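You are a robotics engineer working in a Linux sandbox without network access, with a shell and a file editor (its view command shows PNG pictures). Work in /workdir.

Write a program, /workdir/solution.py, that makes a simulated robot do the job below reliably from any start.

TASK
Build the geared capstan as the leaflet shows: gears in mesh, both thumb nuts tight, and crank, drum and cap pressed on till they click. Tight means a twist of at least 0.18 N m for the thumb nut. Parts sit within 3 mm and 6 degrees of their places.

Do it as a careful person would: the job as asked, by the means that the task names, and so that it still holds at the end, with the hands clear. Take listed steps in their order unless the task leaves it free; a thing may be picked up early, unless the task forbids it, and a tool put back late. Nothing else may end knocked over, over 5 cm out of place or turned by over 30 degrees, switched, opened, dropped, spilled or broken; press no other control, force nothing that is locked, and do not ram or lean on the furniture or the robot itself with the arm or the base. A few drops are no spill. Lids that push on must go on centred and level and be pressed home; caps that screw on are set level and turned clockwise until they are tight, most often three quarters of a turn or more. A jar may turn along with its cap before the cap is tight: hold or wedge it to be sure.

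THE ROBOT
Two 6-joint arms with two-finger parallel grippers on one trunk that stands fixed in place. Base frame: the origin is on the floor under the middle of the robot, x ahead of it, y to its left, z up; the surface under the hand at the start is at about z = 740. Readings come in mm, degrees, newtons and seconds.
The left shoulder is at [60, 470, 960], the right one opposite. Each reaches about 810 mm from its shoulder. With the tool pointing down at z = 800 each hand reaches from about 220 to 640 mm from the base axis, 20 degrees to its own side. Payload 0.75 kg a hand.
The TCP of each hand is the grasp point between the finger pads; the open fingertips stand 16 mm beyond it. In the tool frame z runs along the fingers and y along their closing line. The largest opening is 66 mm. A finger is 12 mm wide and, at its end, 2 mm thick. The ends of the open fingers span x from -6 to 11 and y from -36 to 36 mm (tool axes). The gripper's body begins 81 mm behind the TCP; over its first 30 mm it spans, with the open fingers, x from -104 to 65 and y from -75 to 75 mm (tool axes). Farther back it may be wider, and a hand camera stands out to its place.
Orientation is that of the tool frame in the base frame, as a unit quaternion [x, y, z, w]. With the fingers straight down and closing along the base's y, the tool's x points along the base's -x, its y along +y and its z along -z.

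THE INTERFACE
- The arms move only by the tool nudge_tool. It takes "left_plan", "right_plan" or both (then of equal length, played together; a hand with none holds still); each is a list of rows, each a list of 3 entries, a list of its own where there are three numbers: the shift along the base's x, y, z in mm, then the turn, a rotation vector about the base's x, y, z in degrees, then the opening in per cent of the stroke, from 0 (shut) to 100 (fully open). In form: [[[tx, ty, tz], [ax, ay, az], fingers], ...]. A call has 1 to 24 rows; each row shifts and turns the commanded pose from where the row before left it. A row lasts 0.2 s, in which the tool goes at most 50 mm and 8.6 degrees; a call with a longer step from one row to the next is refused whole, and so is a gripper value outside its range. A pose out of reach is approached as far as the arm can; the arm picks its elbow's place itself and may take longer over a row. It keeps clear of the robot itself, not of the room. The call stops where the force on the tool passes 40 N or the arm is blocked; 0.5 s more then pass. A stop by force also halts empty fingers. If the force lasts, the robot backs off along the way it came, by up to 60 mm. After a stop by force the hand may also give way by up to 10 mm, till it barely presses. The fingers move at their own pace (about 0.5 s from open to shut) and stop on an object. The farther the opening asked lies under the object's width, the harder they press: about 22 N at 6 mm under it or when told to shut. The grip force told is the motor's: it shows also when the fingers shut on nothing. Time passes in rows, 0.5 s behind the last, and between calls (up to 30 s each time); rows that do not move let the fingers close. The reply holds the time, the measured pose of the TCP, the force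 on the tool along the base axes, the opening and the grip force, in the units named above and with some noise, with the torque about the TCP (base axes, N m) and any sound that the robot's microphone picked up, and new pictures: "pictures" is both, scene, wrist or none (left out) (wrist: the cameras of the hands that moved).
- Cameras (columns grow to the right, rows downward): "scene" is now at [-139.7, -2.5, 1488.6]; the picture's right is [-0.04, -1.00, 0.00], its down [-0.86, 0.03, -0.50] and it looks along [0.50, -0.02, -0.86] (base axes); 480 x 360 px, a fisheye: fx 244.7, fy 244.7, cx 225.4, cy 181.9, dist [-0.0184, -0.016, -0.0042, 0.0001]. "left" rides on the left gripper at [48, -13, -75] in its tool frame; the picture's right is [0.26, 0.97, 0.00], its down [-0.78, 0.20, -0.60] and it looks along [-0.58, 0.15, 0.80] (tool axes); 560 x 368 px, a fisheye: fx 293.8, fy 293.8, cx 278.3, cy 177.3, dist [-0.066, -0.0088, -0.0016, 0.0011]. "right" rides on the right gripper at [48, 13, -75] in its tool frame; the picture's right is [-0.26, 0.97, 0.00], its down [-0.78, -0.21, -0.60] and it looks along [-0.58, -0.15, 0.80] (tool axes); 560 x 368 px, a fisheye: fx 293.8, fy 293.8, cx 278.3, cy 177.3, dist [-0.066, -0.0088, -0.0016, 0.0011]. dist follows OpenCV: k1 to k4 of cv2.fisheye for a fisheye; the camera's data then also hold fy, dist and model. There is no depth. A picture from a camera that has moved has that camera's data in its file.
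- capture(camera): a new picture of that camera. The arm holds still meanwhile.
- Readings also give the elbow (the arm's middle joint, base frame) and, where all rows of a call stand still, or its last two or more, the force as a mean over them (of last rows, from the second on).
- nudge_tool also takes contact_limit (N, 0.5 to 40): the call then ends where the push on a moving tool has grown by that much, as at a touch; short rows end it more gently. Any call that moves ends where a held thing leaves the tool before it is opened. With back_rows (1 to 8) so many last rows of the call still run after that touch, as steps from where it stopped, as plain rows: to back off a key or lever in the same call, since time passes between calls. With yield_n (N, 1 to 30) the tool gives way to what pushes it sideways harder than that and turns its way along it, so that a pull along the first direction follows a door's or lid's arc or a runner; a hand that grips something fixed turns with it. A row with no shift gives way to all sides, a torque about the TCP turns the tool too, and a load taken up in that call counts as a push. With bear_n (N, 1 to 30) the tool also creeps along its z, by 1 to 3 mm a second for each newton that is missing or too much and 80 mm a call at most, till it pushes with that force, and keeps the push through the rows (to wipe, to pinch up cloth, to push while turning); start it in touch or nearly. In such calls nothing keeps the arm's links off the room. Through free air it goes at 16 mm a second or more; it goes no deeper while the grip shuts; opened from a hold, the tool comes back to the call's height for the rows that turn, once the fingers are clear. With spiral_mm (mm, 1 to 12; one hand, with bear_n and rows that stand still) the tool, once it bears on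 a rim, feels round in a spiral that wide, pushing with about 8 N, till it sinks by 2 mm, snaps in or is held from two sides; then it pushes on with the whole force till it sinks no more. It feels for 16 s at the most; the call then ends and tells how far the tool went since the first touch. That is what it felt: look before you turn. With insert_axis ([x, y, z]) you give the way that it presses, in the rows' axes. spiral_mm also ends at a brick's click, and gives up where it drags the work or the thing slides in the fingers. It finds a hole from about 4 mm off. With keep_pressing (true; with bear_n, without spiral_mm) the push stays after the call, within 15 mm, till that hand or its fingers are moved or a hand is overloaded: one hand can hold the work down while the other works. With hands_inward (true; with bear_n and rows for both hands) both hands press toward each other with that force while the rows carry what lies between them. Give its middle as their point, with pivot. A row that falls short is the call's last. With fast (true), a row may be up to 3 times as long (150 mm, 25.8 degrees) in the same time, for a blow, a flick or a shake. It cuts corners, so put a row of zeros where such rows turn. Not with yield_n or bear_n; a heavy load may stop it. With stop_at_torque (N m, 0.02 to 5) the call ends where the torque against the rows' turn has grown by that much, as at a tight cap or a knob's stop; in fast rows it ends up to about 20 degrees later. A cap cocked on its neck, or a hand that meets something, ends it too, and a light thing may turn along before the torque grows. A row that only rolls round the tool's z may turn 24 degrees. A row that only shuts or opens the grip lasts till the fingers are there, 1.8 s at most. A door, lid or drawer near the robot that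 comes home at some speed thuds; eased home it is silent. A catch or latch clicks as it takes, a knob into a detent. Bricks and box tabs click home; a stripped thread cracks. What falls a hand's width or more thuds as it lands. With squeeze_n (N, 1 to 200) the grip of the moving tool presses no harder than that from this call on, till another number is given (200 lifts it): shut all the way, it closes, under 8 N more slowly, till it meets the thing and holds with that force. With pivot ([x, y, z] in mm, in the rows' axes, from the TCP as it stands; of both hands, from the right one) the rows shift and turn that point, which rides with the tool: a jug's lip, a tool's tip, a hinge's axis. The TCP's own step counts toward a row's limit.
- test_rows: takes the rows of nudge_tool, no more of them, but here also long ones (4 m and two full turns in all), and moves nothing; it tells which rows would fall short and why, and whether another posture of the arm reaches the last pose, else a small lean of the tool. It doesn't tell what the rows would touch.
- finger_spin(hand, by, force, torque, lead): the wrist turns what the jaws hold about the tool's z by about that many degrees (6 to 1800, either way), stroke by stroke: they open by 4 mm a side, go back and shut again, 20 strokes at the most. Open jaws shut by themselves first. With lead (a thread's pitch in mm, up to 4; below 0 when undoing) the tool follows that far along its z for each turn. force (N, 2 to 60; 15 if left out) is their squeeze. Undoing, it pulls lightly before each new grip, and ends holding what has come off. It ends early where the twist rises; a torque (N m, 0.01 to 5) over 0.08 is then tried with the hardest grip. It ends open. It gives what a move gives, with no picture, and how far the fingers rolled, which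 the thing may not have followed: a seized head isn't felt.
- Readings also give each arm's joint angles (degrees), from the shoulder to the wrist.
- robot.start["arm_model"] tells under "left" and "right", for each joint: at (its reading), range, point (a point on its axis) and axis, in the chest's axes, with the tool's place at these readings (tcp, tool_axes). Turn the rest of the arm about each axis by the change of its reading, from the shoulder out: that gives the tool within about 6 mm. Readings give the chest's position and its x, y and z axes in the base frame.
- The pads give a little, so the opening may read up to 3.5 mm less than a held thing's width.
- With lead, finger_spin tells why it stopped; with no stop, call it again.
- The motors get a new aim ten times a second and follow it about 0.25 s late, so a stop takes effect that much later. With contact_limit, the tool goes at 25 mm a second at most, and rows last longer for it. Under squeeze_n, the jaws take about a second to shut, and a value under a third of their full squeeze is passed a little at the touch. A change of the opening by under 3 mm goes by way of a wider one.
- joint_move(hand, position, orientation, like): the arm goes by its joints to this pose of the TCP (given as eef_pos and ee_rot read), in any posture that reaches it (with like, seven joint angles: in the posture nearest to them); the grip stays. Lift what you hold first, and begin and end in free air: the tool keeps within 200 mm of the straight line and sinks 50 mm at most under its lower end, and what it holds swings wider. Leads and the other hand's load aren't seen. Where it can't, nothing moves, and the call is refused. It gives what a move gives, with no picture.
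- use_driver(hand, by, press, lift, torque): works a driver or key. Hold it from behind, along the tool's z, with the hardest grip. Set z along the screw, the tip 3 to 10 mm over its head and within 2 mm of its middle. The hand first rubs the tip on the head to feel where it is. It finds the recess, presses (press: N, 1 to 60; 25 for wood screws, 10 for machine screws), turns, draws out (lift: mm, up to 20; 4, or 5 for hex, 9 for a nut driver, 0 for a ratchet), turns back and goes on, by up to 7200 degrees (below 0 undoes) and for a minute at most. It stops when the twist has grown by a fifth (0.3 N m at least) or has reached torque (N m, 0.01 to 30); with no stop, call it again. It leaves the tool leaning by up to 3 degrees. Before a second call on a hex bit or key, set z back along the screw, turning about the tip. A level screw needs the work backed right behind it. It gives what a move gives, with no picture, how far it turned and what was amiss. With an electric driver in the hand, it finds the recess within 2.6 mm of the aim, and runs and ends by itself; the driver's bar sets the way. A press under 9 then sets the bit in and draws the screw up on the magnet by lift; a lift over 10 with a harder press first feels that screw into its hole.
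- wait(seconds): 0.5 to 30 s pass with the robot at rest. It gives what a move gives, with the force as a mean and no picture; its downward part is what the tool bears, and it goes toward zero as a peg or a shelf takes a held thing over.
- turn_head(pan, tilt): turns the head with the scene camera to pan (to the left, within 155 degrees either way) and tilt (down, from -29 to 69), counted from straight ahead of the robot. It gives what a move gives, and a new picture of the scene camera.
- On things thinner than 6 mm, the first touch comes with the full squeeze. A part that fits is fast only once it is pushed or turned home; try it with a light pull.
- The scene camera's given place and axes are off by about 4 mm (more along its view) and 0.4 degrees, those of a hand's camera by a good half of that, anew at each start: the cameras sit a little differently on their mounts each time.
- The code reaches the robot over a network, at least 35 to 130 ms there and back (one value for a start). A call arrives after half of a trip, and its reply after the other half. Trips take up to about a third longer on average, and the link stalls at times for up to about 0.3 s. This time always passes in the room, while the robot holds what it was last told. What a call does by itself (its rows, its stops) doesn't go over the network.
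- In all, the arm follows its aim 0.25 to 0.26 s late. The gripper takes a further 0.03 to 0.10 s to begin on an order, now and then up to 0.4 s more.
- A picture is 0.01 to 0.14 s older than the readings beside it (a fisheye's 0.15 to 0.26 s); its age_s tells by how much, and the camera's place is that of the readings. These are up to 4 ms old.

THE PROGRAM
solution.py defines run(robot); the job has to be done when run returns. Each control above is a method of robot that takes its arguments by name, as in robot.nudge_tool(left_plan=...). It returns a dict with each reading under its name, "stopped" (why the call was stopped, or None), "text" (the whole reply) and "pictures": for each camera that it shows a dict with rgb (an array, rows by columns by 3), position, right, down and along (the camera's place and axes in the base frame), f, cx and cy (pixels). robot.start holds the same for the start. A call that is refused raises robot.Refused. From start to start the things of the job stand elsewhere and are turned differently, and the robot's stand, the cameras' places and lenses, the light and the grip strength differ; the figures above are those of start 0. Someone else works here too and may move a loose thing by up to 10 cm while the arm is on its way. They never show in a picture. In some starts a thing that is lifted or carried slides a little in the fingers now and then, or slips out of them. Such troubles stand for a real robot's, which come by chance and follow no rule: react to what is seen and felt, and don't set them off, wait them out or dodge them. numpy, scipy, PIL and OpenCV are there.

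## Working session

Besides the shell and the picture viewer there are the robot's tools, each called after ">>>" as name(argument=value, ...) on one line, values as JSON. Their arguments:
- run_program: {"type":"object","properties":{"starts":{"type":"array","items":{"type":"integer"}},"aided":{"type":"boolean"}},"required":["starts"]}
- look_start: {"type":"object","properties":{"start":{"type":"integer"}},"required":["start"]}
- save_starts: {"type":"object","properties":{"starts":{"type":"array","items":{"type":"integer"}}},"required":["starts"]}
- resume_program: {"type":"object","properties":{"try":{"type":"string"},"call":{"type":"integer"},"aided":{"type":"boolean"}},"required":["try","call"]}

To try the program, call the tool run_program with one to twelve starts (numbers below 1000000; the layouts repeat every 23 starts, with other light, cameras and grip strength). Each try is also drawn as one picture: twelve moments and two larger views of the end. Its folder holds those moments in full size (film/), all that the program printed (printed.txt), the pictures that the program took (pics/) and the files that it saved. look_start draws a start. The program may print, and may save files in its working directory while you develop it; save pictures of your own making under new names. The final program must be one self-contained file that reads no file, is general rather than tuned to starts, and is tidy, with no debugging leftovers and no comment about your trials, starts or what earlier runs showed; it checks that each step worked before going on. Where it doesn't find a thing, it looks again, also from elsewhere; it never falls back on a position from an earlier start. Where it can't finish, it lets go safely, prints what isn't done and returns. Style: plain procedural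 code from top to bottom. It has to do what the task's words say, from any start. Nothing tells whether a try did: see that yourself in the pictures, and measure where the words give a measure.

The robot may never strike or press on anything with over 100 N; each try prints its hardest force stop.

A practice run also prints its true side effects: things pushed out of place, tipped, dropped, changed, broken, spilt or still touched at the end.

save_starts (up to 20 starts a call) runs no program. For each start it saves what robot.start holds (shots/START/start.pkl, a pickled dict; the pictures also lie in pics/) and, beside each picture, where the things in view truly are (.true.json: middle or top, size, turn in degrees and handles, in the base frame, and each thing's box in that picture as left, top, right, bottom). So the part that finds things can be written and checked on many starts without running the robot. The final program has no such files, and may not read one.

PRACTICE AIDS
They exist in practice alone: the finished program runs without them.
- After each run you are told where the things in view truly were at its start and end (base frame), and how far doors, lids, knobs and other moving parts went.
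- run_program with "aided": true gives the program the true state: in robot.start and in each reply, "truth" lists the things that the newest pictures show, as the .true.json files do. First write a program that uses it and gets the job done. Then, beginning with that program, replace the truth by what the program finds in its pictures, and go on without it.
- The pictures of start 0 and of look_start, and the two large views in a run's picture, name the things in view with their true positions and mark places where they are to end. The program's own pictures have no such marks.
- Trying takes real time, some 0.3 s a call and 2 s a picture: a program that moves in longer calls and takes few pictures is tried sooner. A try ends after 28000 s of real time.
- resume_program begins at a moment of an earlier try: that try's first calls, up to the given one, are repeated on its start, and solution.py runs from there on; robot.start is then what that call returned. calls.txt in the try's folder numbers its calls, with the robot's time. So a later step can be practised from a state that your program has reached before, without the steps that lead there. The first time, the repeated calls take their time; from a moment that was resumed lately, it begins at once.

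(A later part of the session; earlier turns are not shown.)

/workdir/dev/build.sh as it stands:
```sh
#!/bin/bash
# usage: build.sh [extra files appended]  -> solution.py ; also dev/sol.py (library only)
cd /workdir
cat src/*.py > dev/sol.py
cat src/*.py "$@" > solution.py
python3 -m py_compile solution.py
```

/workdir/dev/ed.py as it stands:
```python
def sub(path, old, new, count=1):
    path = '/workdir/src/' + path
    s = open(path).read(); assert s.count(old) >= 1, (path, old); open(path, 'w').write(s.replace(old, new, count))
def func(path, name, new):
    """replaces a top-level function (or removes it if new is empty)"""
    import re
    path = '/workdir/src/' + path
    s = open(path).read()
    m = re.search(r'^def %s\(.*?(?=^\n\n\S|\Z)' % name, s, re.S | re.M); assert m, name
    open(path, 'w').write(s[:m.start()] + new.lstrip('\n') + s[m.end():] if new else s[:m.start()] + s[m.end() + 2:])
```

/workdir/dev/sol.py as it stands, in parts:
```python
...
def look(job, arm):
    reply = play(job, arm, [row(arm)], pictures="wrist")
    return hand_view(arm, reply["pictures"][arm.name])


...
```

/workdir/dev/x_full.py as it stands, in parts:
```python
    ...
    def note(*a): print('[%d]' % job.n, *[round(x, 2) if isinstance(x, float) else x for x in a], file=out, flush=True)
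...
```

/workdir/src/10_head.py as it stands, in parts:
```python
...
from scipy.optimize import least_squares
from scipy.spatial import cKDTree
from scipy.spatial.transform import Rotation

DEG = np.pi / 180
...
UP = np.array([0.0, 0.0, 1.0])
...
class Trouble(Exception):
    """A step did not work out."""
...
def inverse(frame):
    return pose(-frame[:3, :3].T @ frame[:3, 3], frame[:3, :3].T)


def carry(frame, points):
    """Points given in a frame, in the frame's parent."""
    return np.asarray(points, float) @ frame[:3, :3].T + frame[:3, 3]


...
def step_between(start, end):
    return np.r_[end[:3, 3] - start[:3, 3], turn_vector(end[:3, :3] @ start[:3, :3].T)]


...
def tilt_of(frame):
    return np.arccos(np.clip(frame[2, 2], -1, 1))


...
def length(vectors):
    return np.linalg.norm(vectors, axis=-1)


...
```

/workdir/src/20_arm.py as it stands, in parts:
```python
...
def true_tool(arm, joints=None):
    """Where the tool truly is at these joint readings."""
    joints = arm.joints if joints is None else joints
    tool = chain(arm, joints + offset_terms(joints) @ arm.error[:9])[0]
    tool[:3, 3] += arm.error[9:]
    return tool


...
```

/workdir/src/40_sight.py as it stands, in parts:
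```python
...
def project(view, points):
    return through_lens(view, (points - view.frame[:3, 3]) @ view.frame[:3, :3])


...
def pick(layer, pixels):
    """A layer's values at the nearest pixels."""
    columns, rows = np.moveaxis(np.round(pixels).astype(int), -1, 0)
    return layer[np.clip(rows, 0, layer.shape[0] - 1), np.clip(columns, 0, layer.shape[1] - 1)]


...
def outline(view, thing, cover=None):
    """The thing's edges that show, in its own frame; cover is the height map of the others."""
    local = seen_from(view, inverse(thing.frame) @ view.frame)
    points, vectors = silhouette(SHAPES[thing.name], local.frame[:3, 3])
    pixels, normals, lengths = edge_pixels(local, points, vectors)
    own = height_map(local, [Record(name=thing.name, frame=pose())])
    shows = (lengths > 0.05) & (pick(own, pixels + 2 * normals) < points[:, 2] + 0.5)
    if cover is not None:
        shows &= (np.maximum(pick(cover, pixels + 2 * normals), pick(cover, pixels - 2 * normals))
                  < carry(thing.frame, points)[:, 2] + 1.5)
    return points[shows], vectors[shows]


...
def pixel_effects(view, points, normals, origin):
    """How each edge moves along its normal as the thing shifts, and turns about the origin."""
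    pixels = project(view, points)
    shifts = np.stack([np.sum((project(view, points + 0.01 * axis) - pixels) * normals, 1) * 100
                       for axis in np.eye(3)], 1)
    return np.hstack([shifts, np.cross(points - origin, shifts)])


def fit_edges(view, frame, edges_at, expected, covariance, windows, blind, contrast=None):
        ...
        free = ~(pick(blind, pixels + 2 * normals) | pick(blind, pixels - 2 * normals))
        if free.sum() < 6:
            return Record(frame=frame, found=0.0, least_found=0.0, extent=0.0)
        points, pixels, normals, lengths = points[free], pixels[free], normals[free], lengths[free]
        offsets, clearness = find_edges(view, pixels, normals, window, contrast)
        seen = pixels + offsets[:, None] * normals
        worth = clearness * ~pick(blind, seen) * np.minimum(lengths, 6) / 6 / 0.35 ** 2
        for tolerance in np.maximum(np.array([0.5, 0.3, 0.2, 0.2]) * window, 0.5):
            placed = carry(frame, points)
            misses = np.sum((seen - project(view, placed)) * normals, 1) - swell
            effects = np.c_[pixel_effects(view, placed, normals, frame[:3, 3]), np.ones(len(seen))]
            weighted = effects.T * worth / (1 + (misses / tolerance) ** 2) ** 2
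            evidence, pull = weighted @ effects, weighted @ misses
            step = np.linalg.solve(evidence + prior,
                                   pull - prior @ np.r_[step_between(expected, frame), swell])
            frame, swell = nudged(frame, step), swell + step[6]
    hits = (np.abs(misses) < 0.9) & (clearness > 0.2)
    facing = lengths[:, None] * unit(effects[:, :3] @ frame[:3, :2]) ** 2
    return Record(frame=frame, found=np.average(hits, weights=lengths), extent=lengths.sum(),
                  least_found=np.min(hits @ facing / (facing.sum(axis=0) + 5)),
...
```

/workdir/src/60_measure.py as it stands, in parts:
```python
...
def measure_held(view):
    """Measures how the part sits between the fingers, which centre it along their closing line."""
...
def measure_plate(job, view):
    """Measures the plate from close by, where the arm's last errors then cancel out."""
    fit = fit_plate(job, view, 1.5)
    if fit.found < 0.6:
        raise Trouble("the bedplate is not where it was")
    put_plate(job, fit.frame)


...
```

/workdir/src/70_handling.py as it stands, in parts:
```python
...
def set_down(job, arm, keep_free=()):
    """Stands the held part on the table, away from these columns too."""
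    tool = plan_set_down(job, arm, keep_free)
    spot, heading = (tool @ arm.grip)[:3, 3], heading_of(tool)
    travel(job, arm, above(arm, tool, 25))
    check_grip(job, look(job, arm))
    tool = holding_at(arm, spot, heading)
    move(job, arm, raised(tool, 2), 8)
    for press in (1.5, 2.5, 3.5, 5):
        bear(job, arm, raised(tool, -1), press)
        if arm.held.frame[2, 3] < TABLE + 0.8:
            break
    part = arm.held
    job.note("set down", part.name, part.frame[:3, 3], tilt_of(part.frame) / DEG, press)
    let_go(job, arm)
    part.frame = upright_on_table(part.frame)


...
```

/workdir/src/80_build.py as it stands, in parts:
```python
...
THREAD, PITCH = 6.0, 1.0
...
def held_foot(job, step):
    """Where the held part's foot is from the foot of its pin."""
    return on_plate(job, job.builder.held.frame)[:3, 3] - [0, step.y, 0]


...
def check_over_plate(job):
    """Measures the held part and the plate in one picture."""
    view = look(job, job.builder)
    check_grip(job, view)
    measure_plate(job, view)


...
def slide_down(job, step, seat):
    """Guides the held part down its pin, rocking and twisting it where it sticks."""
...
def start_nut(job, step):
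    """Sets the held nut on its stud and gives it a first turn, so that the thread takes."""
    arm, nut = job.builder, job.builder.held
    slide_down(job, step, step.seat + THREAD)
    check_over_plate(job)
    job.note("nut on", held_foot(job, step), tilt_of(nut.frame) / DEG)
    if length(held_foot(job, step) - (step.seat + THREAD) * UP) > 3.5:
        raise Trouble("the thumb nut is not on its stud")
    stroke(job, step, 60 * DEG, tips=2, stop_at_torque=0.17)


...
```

```bash
cd /workdir/dev && grep -h "nut on" ../runs/02[89]*/notes.txt | cut -c1-80 | tr '\n' ';'; python3 - <<'E'
from ed import *
sub('10_head.py','from scipy.spatial import cKDTree\n','')
func('70_handling.py','check_grip','''
def check_grip(job, arm):
    """Looks how the held part sits in the fingers now, and returns the view."""
    view = look(job, arm)
    fit = measure_held(view)
    grip = inverse(true_tool(arm)) @ fit.frame
    job.note("held", arm.held.name, fit.found, step_between(arm.grip, grip) / np.r_[1, 1, 1, DEG, DEG, DEG])
    arm.grip, arm.held.frame = grip, fit.frame
    return view
''')
sub('70_handling.py','check_grip(job, look(job, arm))','check_grip(job, arm)')
sub('80_build.py','''    view = look(job, job.builder)
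    check_grip(job, view)
    measure_plate(job, view)
''','''    measure_plate(job, check_grip(job, job.builder))
''')
sub('80_build.py','''    arm, nut = job.builder, job.builder.held
    slide_down(job, step, step.seat + THREAD)
    check_over_plate(job)
    job.note("nut on", held_foot(job, step), tilt_of(nut.frame) / DEG)
    if length(held_foot(job, step) - (step.seat + THREAD) * UP) > 3.5:
        raise Trouble("the thumb nut is not on its stud")
''','''    slide_down(job, step, step.seat + THREAD)
    check_over_plate(job)
    miss = held_foot(job, step) - (step.seat + THREAD) * UP
    job.note("nut on", held_foot(job, step), tilt_of(job.builder.held.frame) / DEG)
    if length(miss) > 3.5 or tilt_of(job.builder.held.frame) > 15 * DEG:
        raise Trouble("the thumb nut is not level on its stud")
''')
sub('40_sight.py','''    shows = (lengths > 0.05) & (pick(own, pixels + 2 * normals) < points[:, 2] + 0.5)
    if cover is not None:
        shows &= (np.maximum(pick(cover, pixels + 2 * normals), pick(cover, pixels - 2 * normals))
                  < carry(thing.frame, points)[:, 2] + 1.5)
    return points[shows], vectors[shows]
''','''    free = (lengths > 0.05) & (pick(own, pixels + 2 * normals) < points[:, 2] + 0.5)
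    if cover is not None:
        free &= (np.maximum(pick(cover, pixels + 2 * normals), pick(cover, pixels - 2 * normals))
                 < carry(thing.frame, points)[:, 2] + 1.5)
    return points[free], vectors[free]
''')
sub('40_sight.py','''            placed = carry(frame, points)
            misses = np.sum((seen - project(view, placed)) * normals, 1) - swell
            effects = np.c_[pixel_effects(view, placed, normals, frame[:3, 3]), np.ones(len(seen))]
''','''            spots = carry(frame, points)
            misses = np.sum((seen - project(view, spots)) * normals, 1) - swell
            effects = np.c_[pixel_effects(view, spots, normals, frame[:3, 3]), np.ones(len(seen))]
''')
E
cd /workdir; dev/build.sh; python3 dev/final.py; cp -r src dev/src_030
```

```text
[343] nut on [ 0.25  1.93 61.58] 3.63;[486] nut on [-0.02 -0.42 60.5 ] 0.41;[398] nut on [ 0.23  1.25 61.49] 3.07;[534] nut on [-0.14 -0.11 60.65] 1.46;[402] nut on [ 0.27  0.59 60.78] 2.21;[554] nut on [-0.22 -0.8  59.89] 0.53;[382] nut on [-0.09  1.55 61.38] 3.16;[538] nut on [-0.29 -0.75 60.26] 1.58;[361] nut on [ 0.07  1.21 61.67] 4.41;[509] nut on [-0.28 -0.42 60.61] 1.32;[339] nut on [ 0.02  0.56 61.32] 3.01;[491] nut on [ 0.2  -0.12 60.78] 0.53;[362] nut on [-0.02  1.41 61.52] 2.91;[524] nut on [-0.43  0.28 61.12] 3.47;[377] nut on [ 0.21  1.22 61.03] 3.41;[562] nut on [ 0.01 -0.24 60.47] 1.31;[365] nut on [ 0.16  1.13 61.42] 2.35;[509] nut on [-0.18  0.47 61.17] 3.49;[358] nut on [ 0.19  0.66 60.87] 0.46;[515] nut on [-0.56 -0.43 60.61] 0.8;unused []
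1996 lines
```

>>> run_program(starts=[230,231,242,243,245,246,247,248,250,252])

```text
start 230: the program ran to its end; ended at 1272 s after 749 calls; force stops 0; side effects: none; picture: runs/030_start230/film.png
truly, at the start (base frame, mm): drive pinion middle [499.0, 296.0, 766.0], turned 101.0 degrees; double gear middle [560.0, 75.0, 750.0], turned -122.0 degrees; double gear middle [338.0, -184.0, 750.0], turned -10.0 degrees; output gear middle [654.0, -128.0, 755.0], turned -44.0 degrees; short spacer middle [427.0, 482.0, 745.0], turned 41.0 degrees; long spacer middle [592.0, 169.0, 751.0], turned -11.0 degrees; bridge pillar middle [531.0, 165.0, 757.0], turned 109.0 degrees; bridge pillar middle [420.0, 258.0, 757.0], turned 25.0 degrees; bridge bar middle [290.0, 131.0, 744.0], turned -64.0 degrees; thumb nut middle [501.0, -100.0, 747.0], turned 5.0 degrees; thumb nut middle [390.0, -52.0, 747.0], turned 23.0 degrees; hand crank middle [557.0, -8.0, 754.0], turned 88.0 degrees; capstan drum middle [427.0, -213.0, 763.0], turned -134.0 degrees; drum cap middle [281.0, -68.0, 748.0], turned -72.0 degrees; capstan bedplate middle [445.0, 100.0, 775.0], turned -90.0 degrees; launch battery middle [345.0, -370.0, 750.0], turned -86.0 degrees
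truly, at the end (base frame, mm): drive pinion middle [427.0, 163.0, 778.0], turned -5.0 degrees; double gear middle [421.0, 128.0, 762.0], turned 153.0 degrees; double gear middle [417.0, 93.0, 773.0], turned -146.0 degrees; output gear middle [411.0, 57.0, 789.0], turned 135.0 degrees; bridge pillar middle [405.0, 12.0, 769.0], turned 2.0 degrees; bridge bar middle [418.0, 111.0, 790.0], turned -98.0 degrees; thumb nut middle [405.0, 11.0, 802.0], turned -71.0 degrees; thumb nut middle [433.0, 209.0, 802.0], turned -102.0 degrees; hand crank middle [427.0, 163.0, 812.0], turned -100.0 degrees; capstan drum middle [411.0, 57.0, 820.0], turned 179.0 degrees; drum cap middle [411.0, 57.0, 844.0], turned -140.0 degrees; steering servo middle [265.0, -450.0, 753.0], turned -82.0 degrees; trim weight middle [345.0, -465.0, 748.0], turned -95.0 degrees; launch motor middle [271.0, -360.0, 750.0], turned -96.0 degrees; launch battery middle [345.0, -370.0, 750.0], turned -86.0 degrees; deck bollard middle [440.0, -450.0, 750.0], turned -90.0 degrees
The capstan is built.

start 231: the program ran to its end; ended at 1337 s after 763 calls; force stops 0; side effects: none; picture: runs/030_start231/film.png
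truly, at the start (base frame, mm): drive pinion middle [469.0, 331.0, 766.0], turned -40.0 degrees; double gear middle [673.0, 385.0, 750.0], turned 44.0 degrees; double gear middle [635.0, -294.0, 750.0], turned -172.0 degrees; output gear middle [525.0, -263.0, 755.0], turned -122.0 degrees; short spacer middle [294.0, 252.0, 745.0], turned -142.0 degrees; long spacer middle [352.0, 81.0, 751.0], turned -167.0 degrees; bridge pillar middle [319.0, 359.0, 757.0], turned -46.0 degrees; bridge pillar middle [585.0, 211.0, 757.0], turned -158.0 degrees; bridge bar middle [288.0, 84.0, 744.0], turned -95.0 degrees; thumb nut middle [253.0, -188.0, 747.0], turned -63.0 degrees; thumb nut middle [537.0, -133.0, 747.0], turned -94.0 degrees; hand crank middle [464.0, -115.0, 754.0], turned -147.0 degrees; capstan drum middle [593.0, 74.0, 763.0], turned 38.0 degrees; drum cap middle [553.0, -56.0, 748.0], turned -59.0 degrees; capstan bedplate middle [445.0, 100.0, 775.0], turned -90.0 degrees; launch motor middle [271.0, -360.0, 750.0], turned -96.0 degrees
truly, at the end (base frame, mm): drive pinion middle [434.0, 181.0, 778.0], turned -172.0 degrees; double gear middle [429.0, 145.0, 762.0], turned -59.0 degrees; double gear middle [423.0, 110.0, 773.0], turned 164.0 degrees; output gear middle [418.0, 74.0, 789.0], turned -169.0 degrees; bridge pillar middle [411.0, 29.0, 769.0], turned 82.0 degrees; bridge bar middle [426.0, 128.0, 790.0], turned -99.0 degrees; thumb nut middle [441.0, 226.0, 802.0], turned 13.0 degrees; thumb nut middle [411.0, 29.0, 802.0], turned -163.0 degrees; hand crank middle [434.0, 181.0, 812.0], turned 163.0 degrees; capstan drum middle [418.0, 74.0, 820.0], turned -84.0 degrees; drum cap middle [418.0, 74.0, 844.0], turned -125.0 degrees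; steering servo middle [265.0, -450.0, 753.0], turned -82.0 degrees; trim weight middle [345.0, -465.0, 748.0], turned -95.0 degrees; launch motor middle [271.0, -360.0, 750.0], turned -96.0 degrees; launch battery middle [345.0, -370.0, 750.0], turned -86.0 degrees; deck bollard middle [440.0, -450.0, 750.0], turned -90.0 degrees
Setback: the cap is not where it was.
Setback: the cap is not where it was.
The capstan is built.

start 242: the program ran to its end; ended at 1335 s after 746 calls; force stops 1, the hardest at 40 N; side effects: none; picture: runs/030_start242/film.png
truly, at the start (base frame, mm): drive pinion middle [405.0, 324.0, 766.0], turned 120.0 degrees; double gear middle [342.0, 482.0, 750.0], turned 79.0 degrees; double gear middle [522.0, -232.0, 750.0], turned 74.0 degrees; output gear middle [606.0, 119.0, 755.0], turned 105.0 degrees; short spacer middle [588.0, 178.0, 745.0], turned -19.0 degrees; long spacer middle [594.0, 470.0, 751.0], turned 0.0 degrees; bridge pillar middle [347.0, 362.0, 757.0], turned 111.0 degrees; bridge pillar middle [368.0, 36.0, 757.0], turned -100.0 degrees; bridge bar middle [320.0, 194.0, 744.0], turned -84.0 degrees; thumb nut middle [348.0, -155.0, 747.0], turned -56.0 degrees; thumb nut middle [365.0, -10.0, 747.0], turned -176.0 degrees; hand crank middle [415.0, -85.0, 754.0], turned 180.0 degrees; capstan drum middle [370.0, -259.0, 763.0], turned -104.0 degrees; drum cap middle [574.0, -31.0, 748.0], turned -4.0 degrees; capstan bedplate middle [445.0, 100.0, 775.0], turned -90.0 degrees; launch battery middle [345.0, -370.0, 750.0], turned -86.0 degrees
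truly, at the end (base frame, mm): drive pinion middle [431.0, 169.0, 778.0], turned 24.0 degrees; double gear middle [425.0, 134.0, 762.0], turned -90.0 degrees; double gear middle [418.0, 98.0, 773.0], turned 16.0 degrees; output gear middle [412.0, 63.0, 789.0], turned 5.0 degrees; bridge pillar middle [403.0, 18.0, 769.0], turned 171.0 degrees; bridge bar middle [422.0, 117.0, 790.0], turned -101.0 degrees; thumb nut middle [404.0, 18.0, 802.0], turned -160.0 degrees; thumb nut middle [440.0, 214.0, 802.0], turned 33.0 degrees; hand crank middle [431.0, 169.0, 812.0], turned 104.0 degrees; capstan drum middle [412.0, 63.0, 820.0], turned -159.0 degrees; drum cap middle [412.0, 63.0, 844.0], turned -51.0 degrees; steering servo middle [265.0, -450.0, 753.0], turned -82.0 degrees; launch motor middle [271.0, -360.0, 750.0], turned -96.0 degrees; trim weight middle [345.0, -465.0, 748.0], turned -95.0 degrees; launch battery middle [345.0, -370.0, 750.0], turned -86.0 degrees; deck bollard middle [440.0, -450.0, 750.0], turned -90.0 degrees
Setback: the left arm was stopped: stopped in row 1 (left hand): the force on the tool passed its limit at 40 N (the readings are from after the stop); the commanded pose is now the measured one.
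Setback: the output gear is not where it was.
The capstan is built.

start 243: the program ran to its end; ended at 1102 s after 713 calls; force stops 0; side effects: none; picture: runs/030_start243/film.png
truly, at the start (base frame, mm): drive pinion middle [554.0, 95.0, 766.0], turned -169.0 degrees; double gear middle [265.0, 190.0, 750.0], turned -146.0 degrees; double gear middle [535.0, -209.0, 750.0], turned -10.0 degrees; output gear middle [392.0, -79.0, 755.0], turned -114.0 degrees; long spacer middle [419.0, 313.0, 751.0], turned -5.0 degrees; bridge pillar middle [525.0, 179.0, 757.0], turned -117.0 degrees; bridge pillar middle [457.0, 349.0, 757.0], turned 6.0 degrees; bridge bar middle [307.0, 9.0, 744.0], turned 91.0 degrees; thumb nut middle [563.0, 47.0, 747.0], turned 177.0 degrees; thumb nut middle [358.0, -156.0, 747.0], turned 94.0 degrees; hand crank middle [548.0, -121.0, 754.0], turned 100.0 degrees; capstan drum middle [361.0, -259.0, 763.0], turned -79.0 degrees; drum cap middle [412.0, -150.0, 748.0], turned -142.0 degrees; capstan bedplate middle [445.0, 100.0, 775.0], turned -90.0 degrees; launch motor middle [270.0, -361.0, 750.0], turned -96.0 degrees; launch battery middle [345.0, -370.0, 750.0], turned -86.0 degrees
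truly, at the end (base frame, mm): drive pinion middle [439.0, 175.0, 778.0], turned 69.0 degrees; double gear middle [433.0, 139.0, 762.0], turned 118.0 degrees; double gear middle [269.0, -167.0, 750.0], turned 8.0 degrees; output gear middle [392.0, -79.0, 755.0], turned -114.0 degrees; short spacer middle [428.0, 104.0, 757.0], turned -120.0 degrees; long spacer middle [422.0, 68.0, 763.0], turned -126.0 degrees; bridge pillar middle [525.0, 179.0, 757.0], turned -117.0 degrees; bridge pillar middle [457.0, 349.0, 757.0], turned 6.0 degrees; bridge bar middle [307.0, 9.0, 744.0], turned 91.0 degrees; thumb nut middle [563.0, 47.0, 747.0], turned 177.0 degrees; thumb nut middle [358.0, -156.0, 747.0], turned 94.0 degrees; hand crank middle [548.0, -121.0, 754.0], turned 100.0 degrees; capstan drum middle [361.0, -259.0, 763.0], turned -79.0 degrees; drum cap middle [412.0, -150.0, 748.0], turned -142.0 degrees; steering servo middle [265.0, -450.0, 753.0], turned -82.0 degrees; launch motor middle [270.0, -361.0, 750.0], turned -96.0 degrees
Setback: the left hand has no way to grip the yellow gear.
Setback: the left hand has no way to grip the yellow gear.
Setback: the left hand has no way to grip the yellow gear.
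Setback: the left hand has no way to grip the yellow gear.
Setback: the left hand has no way to grip the yellow gear.
Setback: the left hand has no way to grip the yellow gear.
Setback: the left hand has no way to grip the yellow gear.
Giving up: the left hand has no way to grip the yellow gear. Not fitted: yellow gear, output gear, pillar, pillar, bridge bar, thumb nut, thumb nut, crank, drum, cap.

start 245: the program ran to its end; ended at 1156 s after 664 calls; force stops 0; side effects: none; picture: runs/030_start245/film.png
truly, at the start (base frame, mm): drive pinion middle [315.0, 461.0, 766.0], turned -87.0 degrees; double gear middle [546.0, 259.0, 750.0], turned 171.0 degrees; double gear middle [263.0, -55.0, 750.0], turned -26.0 degrees; output gear middle [547.0, 129.0, 755.0], turned -167.0 degrees; short spacer middle [362.0, 59.0, 745.0], turned 15.0 degrees; long spacer middle [480.0, 280.0, 751.0], turned 135.0 degrees; bridge pillar middle [440.0, 327.0, 757.0], turned 57.0 degrees; bridge pillar middle [505.0, 353.0, 757.0], turned 33.0 degrees; bridge bar middle [297.0, 190.0, 744.0], turned -90.0 degrees; thumb nut middle [657.0, -217.0, 747.0], turned 94.0 degrees; hand crank middle [519.0, -146.0, 754.0], turned 95.0 degrees; capstan drum middle [447.0, -230.0, 763.0], turned -106.0 degrees; drum cap middle [366.0, -247.0, 748.0], turned 170.0 degrees; capstan bedplate middle [445.0, 100.0, 775.0], turned -90.0 degrees; launch battery middle [345.0, -370.0, 750.0], turned -86.0 degrees; launch motor middle [270.0, -361.0, 750.0], turned -96.0 degrees
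truly, at the end (base frame, mm): drive pinion middle [440.0, 173.0, 778.0], turned 125.0 degrees; double gear middle [434.0, 137.0, 762.0], turned 59.0 degrees; double gear middle [427.0, 102.0, 773.0], turned 43.0 degrees; output gear middle [420.0, 67.0, 789.0], turned 82.0 degrees; bridge pillar middle [412.0, 22.0, 769.0], turned -88.0 degrees; bridge bar middle [430.0, 121.0, 790.0], turned -101.0 degrees; thumb nut middle [412.0, 22.0, 802.0], turned 13.0 degrees; thumb nut middle [448.0, 218.0, 802.0], turned 64.0 degrees; hand crank middle [440.0, 173.0, 812.0], turned 44.0 degrees; capstan drum middle [420.0, 67.0, 820.0], turned -137.0 degrees; drum cap middle [420.0, 67.0, 844.0], turned 131.0 degrees; steering servo middle [265.0, -450.0, 753.0], turned -82.0 degrees; launch motor middle [270.0, -361.0, 750.0], turned -96.0 degrees; trim weight middle [345.0, -465.0, 748.0], turned -95.0 degrees; launch battery middle [345.0, -370.0, 750.0], turned -86.0 degrees; deck bollard middle [440.0, -450.0, 750.0], turned -90.0 degrees
The capstan is built.

start 246: the program ran to its end; ended at 535 s after 310 calls; force stops 0; side effects: none; picture: runs/030_start246/film.png
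truly, at the start (base frame, mm): drive pinion middle [386.0, 273.0, 766.0], turned -55.0 degrees; double gear middle [298.0, 458.0, 750.0], turned -129.0 degrees; double gear middle [422.0, -137.0, 750.0], turned 66.0 degrees; output gear middle [598.0, -203.0, 755.0], turned 85.0 degrees; short spacer middle [251.0, 340.0, 745.0], turned -56.0 degrees; long spacer middle [594.0, 287.0, 751.0], turned 152.0 degrees; bridge pillar middle [452.0, 388.0, 757.0], turned 136.0 degrees; bridge pillar middle [371.0, 178.0, 757.0], turned 89.0 degrees; bridge bar middle [252.0, 87.0, 744.0], turned -96.0 degrees; thumb nut middle [427.0, -282.0, 747.0], turned 39.0 degrees; thumb nut middle [320.0, -5.0, 747.0], turned -115.0 degrees; hand crank middle [564.0, 111.0, 754.0], turned 134.0 degrees; capstan drum middle [333.0, -84.0, 763.0], turned -122.0 degrees; drum cap middle [540.0, -24.0, 748.0], turned -20.0 degrees; capstan bedplate middle [445.0, 100.0, 775.0], turned -90.0 degrees; launch battery middle [345.0, -370.0, 750.0], turned -86.0 degrees
truly, at the end (base frame, mm): drive pinion middle [438.0, 169.0, 778.0], turned -180.0 degrees; double gear middle [433.0, 133.0, 762.0], turned 90.0 degrees; double gear middle [426.0, 97.0, 773.0], turned 28.0 degrees; output gear middle [421.0, 62.0, 789.0], turned 76.0 degrees; long spacer middle [421.0, 62.0, 763.0], turned -3.0 degrees; bridge pillar middle [445.0, 214.0, 769.0], turned 16.0 degrees; bridge pillar middle [413.0, 17.0, 769.0], turned 1.0 degrees; bridge bar middle [252.0, 87.0, 744.0], turned -96.0 degrees; thumb nut middle [427.0, -282.0, 747.0], turned 39.0 degrees; thumb nut middle [320.0, -5.0, 747.0], turned -115.0 degrees; hand crank middle [564.0, 111.0, 754.0], turned 134.0 degrees; capstan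 drum middle [333.0, -84.0, 763.0], turned -122.0 degrees; steering servo middle [265.0, -450.0, 753.0], turned -82.0 degrees; launch motor middle [270.0, -361.0, 750.0], turned -96.0 degrees; trim weight middle [345.0, -465.0, 748.0], turned -95.0 degrees; launch battery middle [345.0, -370.0, 750.0], turned -86.0 degrees
Setback: the left hand has no way to grip the bridge bar.
Setback: the left hand has no way to grip the bridge bar.
Setback: the left hand has no way to grip the bridge bar.
Setback: the left hand has no way to grip the bridge bar.
Setback: the left hand has no way to grip the bridge bar.
Setback: the left hand has no way to grip the bridge bar.
Setback: the left hand has no way to grip the bridge bar.
Giving up: the left hand has no way to grip the bridge bar. Not fitted: bridge bar, thumb nut, thumb nut, crank, drum, cap.

start 247: the program ran to its end; ended at 1355 s after 738 calls; force stops 0; side effects: none; picture: runs/030_start247/film.png
truly, at the start (base frame, mm): drive pinion middle [518.0, -84.0, 766.0], turned -165.0 degrees; double gear middle [574.0, 338.0, 750.0], turned -24.0 degrees; double gear middle [354.0, -84.0, 750.0], turned -138.0 degrees; output gear middle [568.0, -229.0, 755.0], turned 105.0 degrees; short spacer middle [426.0, 434.0, 745.0], turned 62.0 degrees; long spacer middle [454.0, 306.0, 751.0], turned -139.0 degrees; bridge pillar middle [264.0, 246.0, 757.0], turned 118.0 degrees; bridge bar middle [316.0, 107.0, 744.0], turned -119.0 degrees; thumb nut middle [284.0, -129.0, 747.0], turned -161.0 degrees; thumb nut middle [451.0, -157.0, 747.0], turned 142.0 degrees; hand crank middle [466.0, -262.0, 754.0], turned -142.0 degrees; capstan drum middle [529.0, -157.0, 763.0], turned -175.0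 degrees; drum cap middle [397.0, -301.0, 748.0], turned -167.0 degrees; capstan bedplate middle [445.0, 100.0, 775.0], turned -90.0 degrees; launch battery middle [345.0, -370.0, 750.0], turned -86.0 degrees; launch motor middle [271.0, -360.0, 750.0], turned -96.0 degrees
truly, at the end (base frame, mm): drive pinion middle [432.0, 170.0, 778.0], turned 133.0 degrees; double gear middle [425.0, 135.0, 762.0], turned -143.0 degrees; double gear middle [417.0, 100.0, 773.0], turned 126.0 degrees; output gear middle [410.0, 64.0, 789.0], turned 55.0 degrees; bridge pillar middle [400.0, 20.0, 769.0], turned -12.0 degrees; bridge bar middle [420.0, 118.0, 790.0], turned 78.0 degrees; thumb nut middle [441.0, 215.0, 802.0], turned 96.0 degrees; thumb nut middle [400.0, 20.0, 802.0], turned 67.0 degrees; hand crank middle [432.0, 170.0, 812.0], turned 179.0 degrees; capstan drum middle [410.0, 64.0, 820.0], turned 135.0 degrees; drum cap middle [410.0, 64.0, 844.0], turned 126.0 degrees; steering servo middle [265.0, -450.0, 753.0], turned -82.0 degrees; launch motor middle [271.0, -360.0, 750.0], turned -96.0 degrees; trim weight middle [345.0, -465.0, 748.0], turned -95.0 degrees; launch battery middle [345.0, -370.0, 750.0], turned -86.0 degrees; deck bollard middle [440.0, -450.0, 750.0], turned -90.0 degrees
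The capstan is built.

start 248: the program ran to its end; ended at 1340 s after 756 calls; force stops 0; side effects: none; picture: runs/030_start248/film.png
truly, at the start (base frame, mm): drive pinion middle [461.0, 467.0, 766.0], turned -101.0 degrees; double gear middle [594.0, 51.0, 750.0], turned -129.0 degrees; double gear middle [442.0, -120.0, 750.0], turned 108.0 degrees; output gear middle [608.0, 168.0, 755.0], turned 1.0 degrees; short spacer middle [502.0, 0.0, 745.0], turned -117.0 degrees; long spacer middle [291.0, 147.0, 751.0], turned -100.0 degrees; bridge pillar middle [287.0, 417.0, 757.0], turned 76.0 degrees; bridge pillar middle [489.0, 355.0, 757.0], turned 104.0 degrees; bridge bar middle [352.0, 123.0, 744.0], turned -88.0 degrees; thumb nut middle [467.0, -186.0, 747.0], turned -70.0 degrees; thumb nut middle [440.0, -42.0, 747.0], turned 98.0 degrees; hand crank middle [529.0, -156.0, 754.0], turned 89.0 degrees; capstan drum middle [545.0, -262.0, 763.0], turned -160.0 degrees; drum cap middle [323.0, -48.0, 748.0], turned 169.0 degrees; launch motor middle [320.0, -311.0, 750.0], turned -96.0 degrees; launch battery middle [395.0, -320.0, 750.0], turned -86.0 degrees
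truly, at the end (base frame, mm): double gear middle [474.0, 182.0, 762.0], turned 120.0 degrees; double gear middle [467.0, 146.0, 773.0], turned 42.0 degrees; output gear middle [460.0, 111.0, 789.0], turned -96.0 degrees; long spacer middle [460.0, 111.0, 763.0], turned 146.0 degrees; bridge pillar middle [452.0, 66.0, 769.0], turned -18.0 degrees; bridge bar middle [470.0, 165.0, 790.0], turned -101.0 degrees; thumb nut middle [452.0, 66.0, 802.0], turned -157.0 degrees; thumb nut middle [489.0, 263.0, 802.0], turned 1.0 degrees; hand crank middle [480.0, 218.0, 812.0], turned 33.0 degrees; capstan drum middle [460.0, 111.0, 820.0], turned 155.0 degrees; drum cap middle [460.0, 111.0, 844.0], turned 86.0 degrees; steering servo middle [315.0, -400.0, 753.0], turned -82.0 degrees; trim weight middle [395.0, -415.0, 748.0], turned -95.0 degrees; launch motor middle [320.0, -311.0, 750.0], turned -96.0 degrees; main deck middle [345.0, -585.0, 758.0], turned -88.0 degrees; launch battery middle [395.0, -320.0, 750.0], turned -86.0 degrees
Setback: the long spacer is not where it was.
The capstan is built.

start 250: the program ran to its end; ended at 1282 s after 740 calls; force stops 0; side effects: none; picture: runs/030_start250/film.png
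truly, at the start (base frame, mm): drive pinion middle [482.0, 391.0, 766.0], turned 161.0 degrees; double gear middle [531.0, 296.0, 750.0], turned -19.0 degrees; double gear middle [480.0, -297.0, 750.0], turned -40.0 degrees; output gear middle [537.0, -88.0, 755.0], turned -107.0 degrees; short spacer middle [324.0, -91.0, 745.0], turned -65.0 degrees; long spacer middle [318.0, 278.0, 751.0], turned 53.0 degrees; bridge pillar middle [561.0, 361.0, 757.0], turned 127.0 degrees; bridge pillar middle [515.0, 228.0, 757.0], turned 81.0 degrees; bridge bar middle [287.0, 128.0, 744.0], turned 106.0 degrees; thumb nut middle [328.0, -29.0, 747.0], turned -158.0 degrees; hand crank middle [397.0, -232.0, 754.0], turned 172.0 degrees; capstan drum middle [397.0, -168.0, 763.0], turned -59.0 degrees; drum cap middle [432.0, -97.0, 748.0], turned -24.0 degrees; capstan bedplate middle [445.0, 100.0, 775.0], turned -90.0 degrees; launch motor middle [270.0, -361.0, 750.0], turned -96.0 degrees; launch battery middle [345.0, -370.0, 750.0], turned -86.0 degrees
truly, at the end (base frame, mm): drive pinion middle [436.0, 174.0, 778.0], turned 31.0 degrees; double gear middle [430.0, 139.0, 762.0], turned -152.0 degrees; double gear middle [424.0, 103.0, 773.0], turned -131.0 degrees; output gear middle [417.0, 68.0, 789.0], turned -72.0 degrees; bridge pillar middle [409.0, 23.0, 769.0], turned -29.0 degrees; bridge bar middle [427.0, 122.0, 790.0], turned 80.0 degrees; thumb nut middle [409.0, 23.0, 802.0], turned 128.0 degrees; thumb nut middle [445.0, 219.0, 802.0], turned 94.0 degrees; hand crank middle [436.0, 174.0, 812.0], turned 156.0 degrees; capstan drum middle [417.0, 68.0, 820.0], turned -125.0 degrees; drum cap middle [417.0, 68.0, 844.0], turned -92.0 degrees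; steering servo middle [265.0, -450.0, 753.0], turned -82.0 degrees; launch motor middle [270.0, -361.0, 750.0], turned -96.0 degrees; trim weight middle [345.0, -465.0, 748.0], turned -95.0 degrees; launch battery middle [345.0, -370.0, 750.0], turned -86.0 degrees; deck bollard middle [440.0, -450.0, 750.0], turned -90.0 degrees
The capstan is built.

start 252: the program ran to its end; ended at 1234 s after 681 calls; force stops 0; side effects: none; picture: runs/030_start252/film.png
truly, at the start (base frame, mm): drive pinion middle [569.0, 186.0, 766.0], turned 146.0 degrees; double gear middle [369.0, 382.0, 750.0], turned 63.0 degrees; double gear middle [566.0, 49.0, 750.0], turned 160.0 degrees; output gear middle [337.0, 1.0, 755.0], turned 175.0 degrees; short spacer middle [531.0, 429.0, 745.0], turned 42.0 degrees; long spacer middle [470.0, 350.0, 751.0], turned -120.0 degrees; bridge pillar middle [538.0, 316.0, 757.0], turned -56.0 degrees; bridge pillar middle [520.0, 169.0, 757.0], turned -65.0 degrees; bridge bar middle [308.0, 212.0, 744.0], turned -86.0 degrees; thumb nut middle [544.0, -96.0, 747.0], turned -71.0 degrees; thumb nut middle [298.0, -155.0, 747.0], turned -133.0 degrees; hand crank middle [445.0, -74.0, 754.0], turned 17.0 degrees; capstan drum middle [417.0, -145.0, 763.0], turned -9.0 degrees; drum cap middle [352.0, -230.0, 748.0], turned 106.0 degrees; capstan bedplate middle [445.0, 150.0, 775.0], turned -90.0 degrees; launch battery middle [345.0, -320.0, 750.0], turned -86.0 degrees
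truly, at the end (base frame, mm): double gear middle [437.0, 170.0, 762.0], turned -43.0 degrees; double gear middle [436.0, 134.0, 773.0], turned 93.0 degrees; output gear middle [436.0, 98.0, 789.0], turned 103.0 degrees; long spacer middle [435.0, 98.0, 763.0], turned 78.0 degrees; bridge pillar middle [434.0, 52.0, 769.0], turned -166.0 degrees; bridge bar middle [436.0, 153.0, 790.0], turned -92.0 degrees; thumb nut middle [434.0, 52.0, 802.0], turned -160.0 degrees; thumb nut middle [440.0, 252.0, 802.0], turned 129.0 degrees; hand crank middle [439.0, 206.0, 812.0], turned -59.0 degrees; capstan drum middle [436.0, 98.0, 820.0], turned -67.0 degrees; drum cap middle [436.0, 98.0, 844.0], turned -31.0 degrees; steering servo middle [265.0, -400.0, 753.0], turned -82.0 degrees; trim weight middle [345.0, -415.0, 748.0], turned -95.0 degrees; launch motor middle [270.0, -311.0, 750.0], turned -96.0 degrees; main deck middle [295.0, -585.0, 758.0], turned -88.0 degrees; launch battery middle [345.0, -320.0, 750.0], turned -86.0 degrees
Setback: the long spacer is not where it was.
The capstan is built.
```

View /workdir/runs/030_start243/film.png

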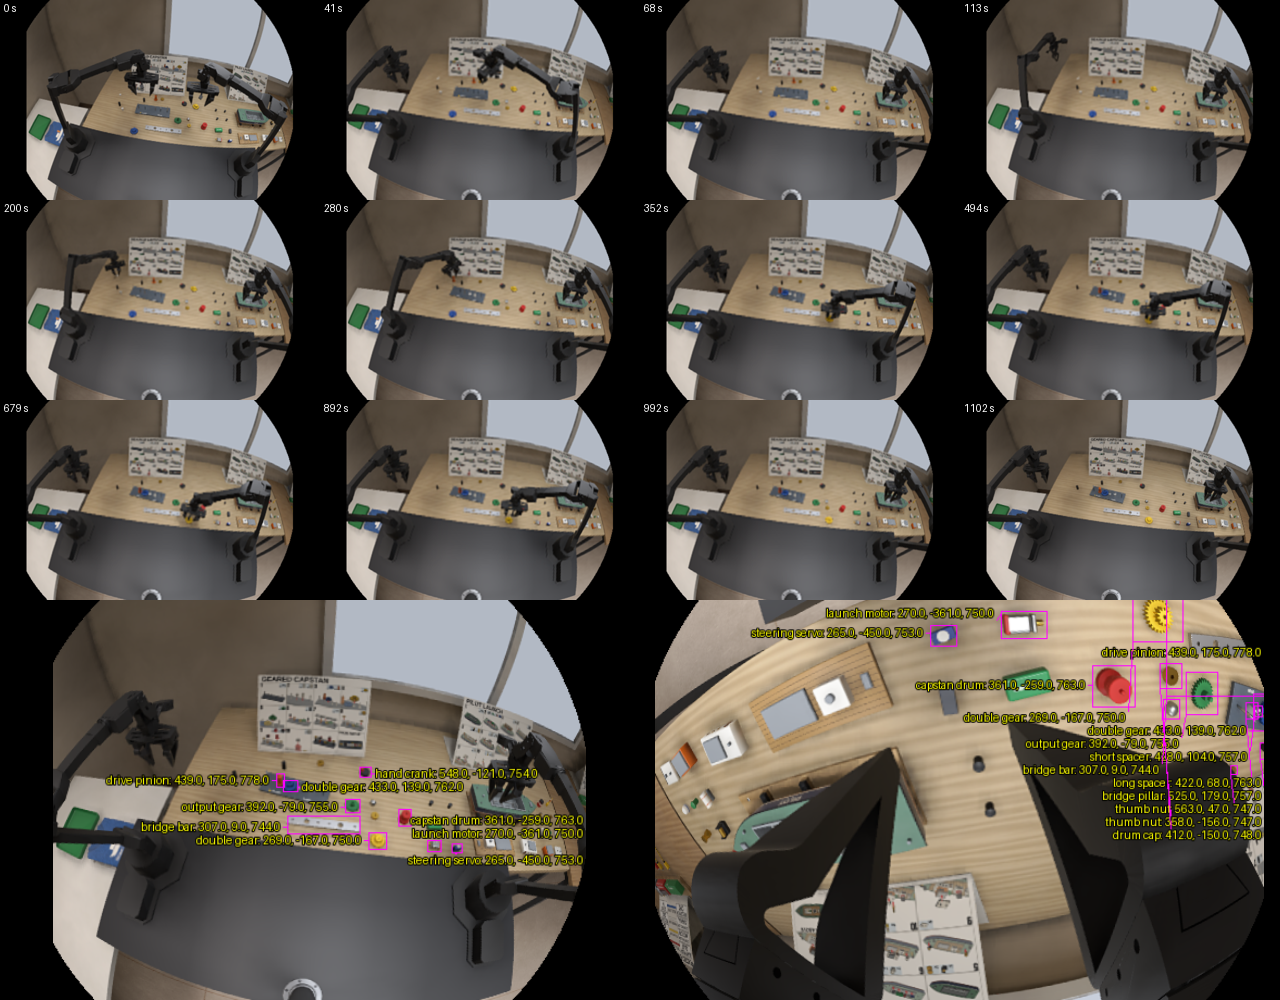

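```bash
cd /workdir; cp solution.py dev/baseline_030.py; ls runs/030_start242 runs/030_start242/pics | head -20; ls runs/030_start242/pics | wc -l; dev/build.sh dev/x_common.py dev/x_full.py; echo "LAST=9" >> solution.py
```

```text
runs/030_start242:
calls.txt
film
film.png
pics
printed.txt
solution.py

runs/030_start242/pics:
000_left.json
000_left.png
000_right.json
000_right.png
000_scene.json
000_scene.png
003_scene.json
003_scene.png
005_left.json
005_left.png
008_left.json
296
```

>>> run_program(starts=[243,246,242], aided=true)

```text
start 243: the program ran to its end; ended at 1018 s after 647 calls; force stops 0; side effects: none; picture: runs/031_start243/film.png
truly, at the start (base frame, mm): drive pinion middle [554.0, 95.0, 766.0], turned -169.0 degrees; double gear middle [265.0, 190.0, 750.0], turned -146.0 degrees; double gear middle [535.0, -209.0, 750.0], turned -10.0 degrees; output gear middle [392.0, -79.0, 755.0], turned -114.0 degrees; long spacer middle [419.0, 313.0, 751.0], turned -5.0 degrees; bridge pillar middle [525.0, 179.0, 757.0], turned -117.0 degrees; bridge pillar middle [457.0, 349.0, 757.0], turned 6.0 degrees; bridge bar middle [307.0, 9.0, 744.0], turned 91.0 degrees; thumb nut middle [563.0, 47.0, 747.0], turned 177.0 degrees; thumb nut middle [358.0, -156.0, 747.0], turned 94.0 degrees; hand crank middle [548.0, -121.0, 754.0], turned 100.0 degrees; capstan drum middle [361.0, -259.0, 763.0], turned -79.0 degrees; drum cap middle [412.0, -150.0, 748.0], turned -142.0 degrees; capstan bedplate middle [445.0, 100.0, 775.0], turned -90.0 degrees; launch motor middle [270.0, -361.0, 750.0], turned -96.0 degrees; launch battery middle [345.0, -370.0, 750.0], turned -86.0 degrees
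truly, at the end (base frame, mm): drive pinion middle [438.0, 173.0, 778.0], turned 71.0 degrees; double gear middle [433.0, 137.0, 762.0], turned 102.0 degrees; double gear middle [269.0, -168.0, 750.0], turned 24.0 degrees; output gear middle [392.0, -79.0, 755.0], turned -114.0 degrees; short spacer middle [427.0, 102.0, 757.0], turned -120.0 degrees; long spacer middle [421.0, 66.0, 763.0], turned -127.0 degrees; bridge pillar middle [525.0, 179.0, 757.0], turned -117.0 degrees; bridge pillar middle [457.0, 349.0, 757.0], turned 6.0 degrees; bridge bar middle [307.0, 9.0, 744.0], turned 91.0 degrees; thumb nut middle [563.0, 47.0, 747.0], turned 177.0 degrees; thumb nut middle [358.0, -156.0, 747.0], turned 94.0 degrees; hand crank middle [548.0, -121.0, 754.0], turned 100.0 degrees; capstan drum middle [361.0, -259.0, 763.0], turned -79.0 degrees; drum cap middle [412.0, -150.0, 748.0], turned -142.0 degrees; steering servo middle [265.0, -450.0, 753.0], turned -82.0 degrees; launch motor middle [270.0, -361.0, 750.0], turned -96.0 degrees
Setback: the yellow gear is not where it was.
Setback: the left hand has no way to grip the yellow gear.
Setback: the left hand has no way to grip the yellow gear.
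Setback: the left hand has no way to grip the yellow gear.
Setback: the left hand has no way to grip the yellow gear.
Setback: the left hand has no way to grip the yellow gear.
Setback: the left hand has no way to grip the yellow gear.
yellow gear the left hand has no way to grip the yellow gear

start 246: the program ran to its end; ended at 574 s after 334 calls; force stops 0; side effects: none; picture: runs/031_start246/film.png
truly, at the start (base frame, mm): drive pinion middle [386.0, 273.0, 766.0], turned -55.0 degrees; double gear middle [298.0, 458.0, 750.0], turned -129.0 degrees; double gear middle [422.0, -137.0, 750.0], turned 66.0 degrees; output gear middle [598.0, -203.0, 755.0], turned 85.0 degrees; short spacer middle [251.0, 340.0, 745.0], turned -56.0 degrees; long spacer middle [594.0, 287.0, 751.0], turned 152.0 degrees; bridge pillar middle [452.0, 388.0, 757.0], turned 136.0 degrees; bridge pillar middle [371.0, 178.0, 757.0], turned 89.0 degrees; bridge bar middle [252.0, 87.0, 744.0], turned -96.0 degrees; thumb nut middle [427.0, -282.0, 747.0], turned 39.0 degrees; thumb nut middle [320.0, -5.0, 747.0], turned -115.0 degrees; hand crank middle [564.0, 111.0, 754.0], turned 134.0 degrees; capstan drum middle [333.0, -84.0, 763.0], turned -122.0 degrees; drum cap middle [540.0, -24.0, 748.0], turned -20.0 degrees; capstan bedplate middle [445.0, 100.0, 775.0], turned -90.0 degrees; launch battery middle [345.0, -370.0, 750.0], turned -86.0 degrees
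truly, at the end (base frame, mm): drive pinion middle [439.0, 168.0, 778.0], turned -168.0 degrees; double gear middle [434.0, 132.0, 762.0], turned 105.0 degrees; double gear middle [428.0, 96.0, 773.0], turned 7.0 degrees; output gear middle [423.0, 61.0, 789.0], turned 76.0 degrees; long spacer middle [423.0, 61.0, 763.0], turned 4.0 degrees; bridge pillar middle [445.0, 213.0, 769.0], turned 18.0 degrees; bridge pillar middle [417.0, 15.0, 769.0], turned 3.0 degrees; bridge bar middle [252.0, 87.0, 744.0], turned -96.0 degrees; thumb nut middle [427.0, -282.0, 747.0], turned 39.0 degrees; thumb nut middle [320.0, -5.0, 747.0], turned -115.0 degrees; hand crank middle [564.0, 111.0, 754.0], turned 134.0 degrees; capstan drum middle [333.0, -84.0, 763.0], turned -122.0 degrees; steering servo middle [265.0, -450.0, 753.0], turned -82.0 degrees; launch motor middle [270.0, -361.0, 750.0], turned -96.0 degrees; trim weight middle [345.0, -465.0, 748.0], turned -95.0 degrees; launch battery middle [345.0, -370.0, 750.0], turned -86.0 degrees
Setback: the yellow gear is not where it was.
Setback: the left hand has no way to grip the bridge bar.
Setback: the left hand has no way to grip the bridge bar.
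Setback: the left hand has no way to grip the bridge bar.
Setback: the left hand has no way to grip the bridge bar.
Setback: the left hand has no way to grip the bridge bar.
Setback: the left hand has no way to grip the bridge bar.
Setback: the left hand has no way to grip the bridge bar.
bridge bar the left hand has no way to grip the bridge bar

start 242: the program ran to its end; ended at 572 s after 333 calls; force stops 1, the hardest at 40 N; side effects: none; picture: runs/031_start242/film.png
truly, at the start (base frame, mm): drive pinion middle [405.0, 324.0, 766.0], turned 120.0 degrees; double gear middle [342.0, 482.0, 750.0], turned 79.0 degrees; double gear middle [522.0, -232.0, 750.0], turned 74.0 degrees; output gear middle [606.0, 119.0, 755.0], turned 105.0 degrees; short spacer middle [588.0, 178.0, 745.0], turned -19.0 degrees; long spacer middle [594.0, 470.0, 751.0], turned 0.0 degrees; bridge pillar middle [347.0, 362.0, 757.0], turned 111.0 degrees; bridge pillar middle [368.0, 36.0, 757.0], turned -100.0 degrees; bridge bar middle [320.0, 194.0, 744.0], turned -84.0 degrees; thumb nut middle [348.0, -155.0, 747.0], turned -56.0 degrees; thumb nut middle [365.0, -10.0, 747.0], turned -176.0 degrees; hand crank middle [415.0, -85.0, 754.0], turned 180.0 degrees; capstan drum middle [370.0, -259.0, 763.0], turned -104.0 degrees; drum cap middle [574.0, -31.0, 748.0], turned -4.0 degrees; capstan bedplate middle [445.0, 100.0, 775.0], turned -90.0 degrees; launch battery middle [345.0, -370.0, 750.0], turned -86.0 degrees
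truly, at the end (base frame, mm): drive pinion middle [440.0, 167.0, 778.0], turned 15.0 degrees; double gear middle [436.0, 131.0, 762.0], turned -80.0 degrees; double gear middle [433.0, 95.0, 773.0], turned 49.0 degrees; output gear middle [429.0, 59.0, 789.0], turned 8.0 degrees; long spacer middle [429.0, 59.0, 763.0], turned -135.0 degrees; bridge pillar middle [424.0, 14.0, 769.0], turned 175.0 degrees; bridge bar middle [434.0, 114.0, 790.0], turned -96.0 degrees; thumb nut middle [348.0, -155.0, 747.0], turned -56.0 degrees; thumb nut middle [361.0, -11.0, 747.0], turned -172.0 degrees; hand crank middle [415.0, -85.0, 754.0], turned 180.0 degrees; capstan drum middle [370.0, -259.0, 763.0], turned -104.0 degrees; drum cap middle [574.0, -31.0, 748.0], turned -4.0 degrees; steering servo middle [265.0, -450.0, 753.0], turned -82.0 degrees; launch motor middle [271.0, -360.0, 750.0], turned -96.0 degrees; trim weight middle [345.0, -465.0, 748.0], turned -95.0 degrees; launch battery middle [345.0, -370.0, 750.0], turned -86.0 degrees
Setback: the left arm was stopped: stopped in row 1 (left hand): the force on the tool passed its limit at 40 N (the readings are from after the stop); the commanded pose is now the measured one.
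built
```

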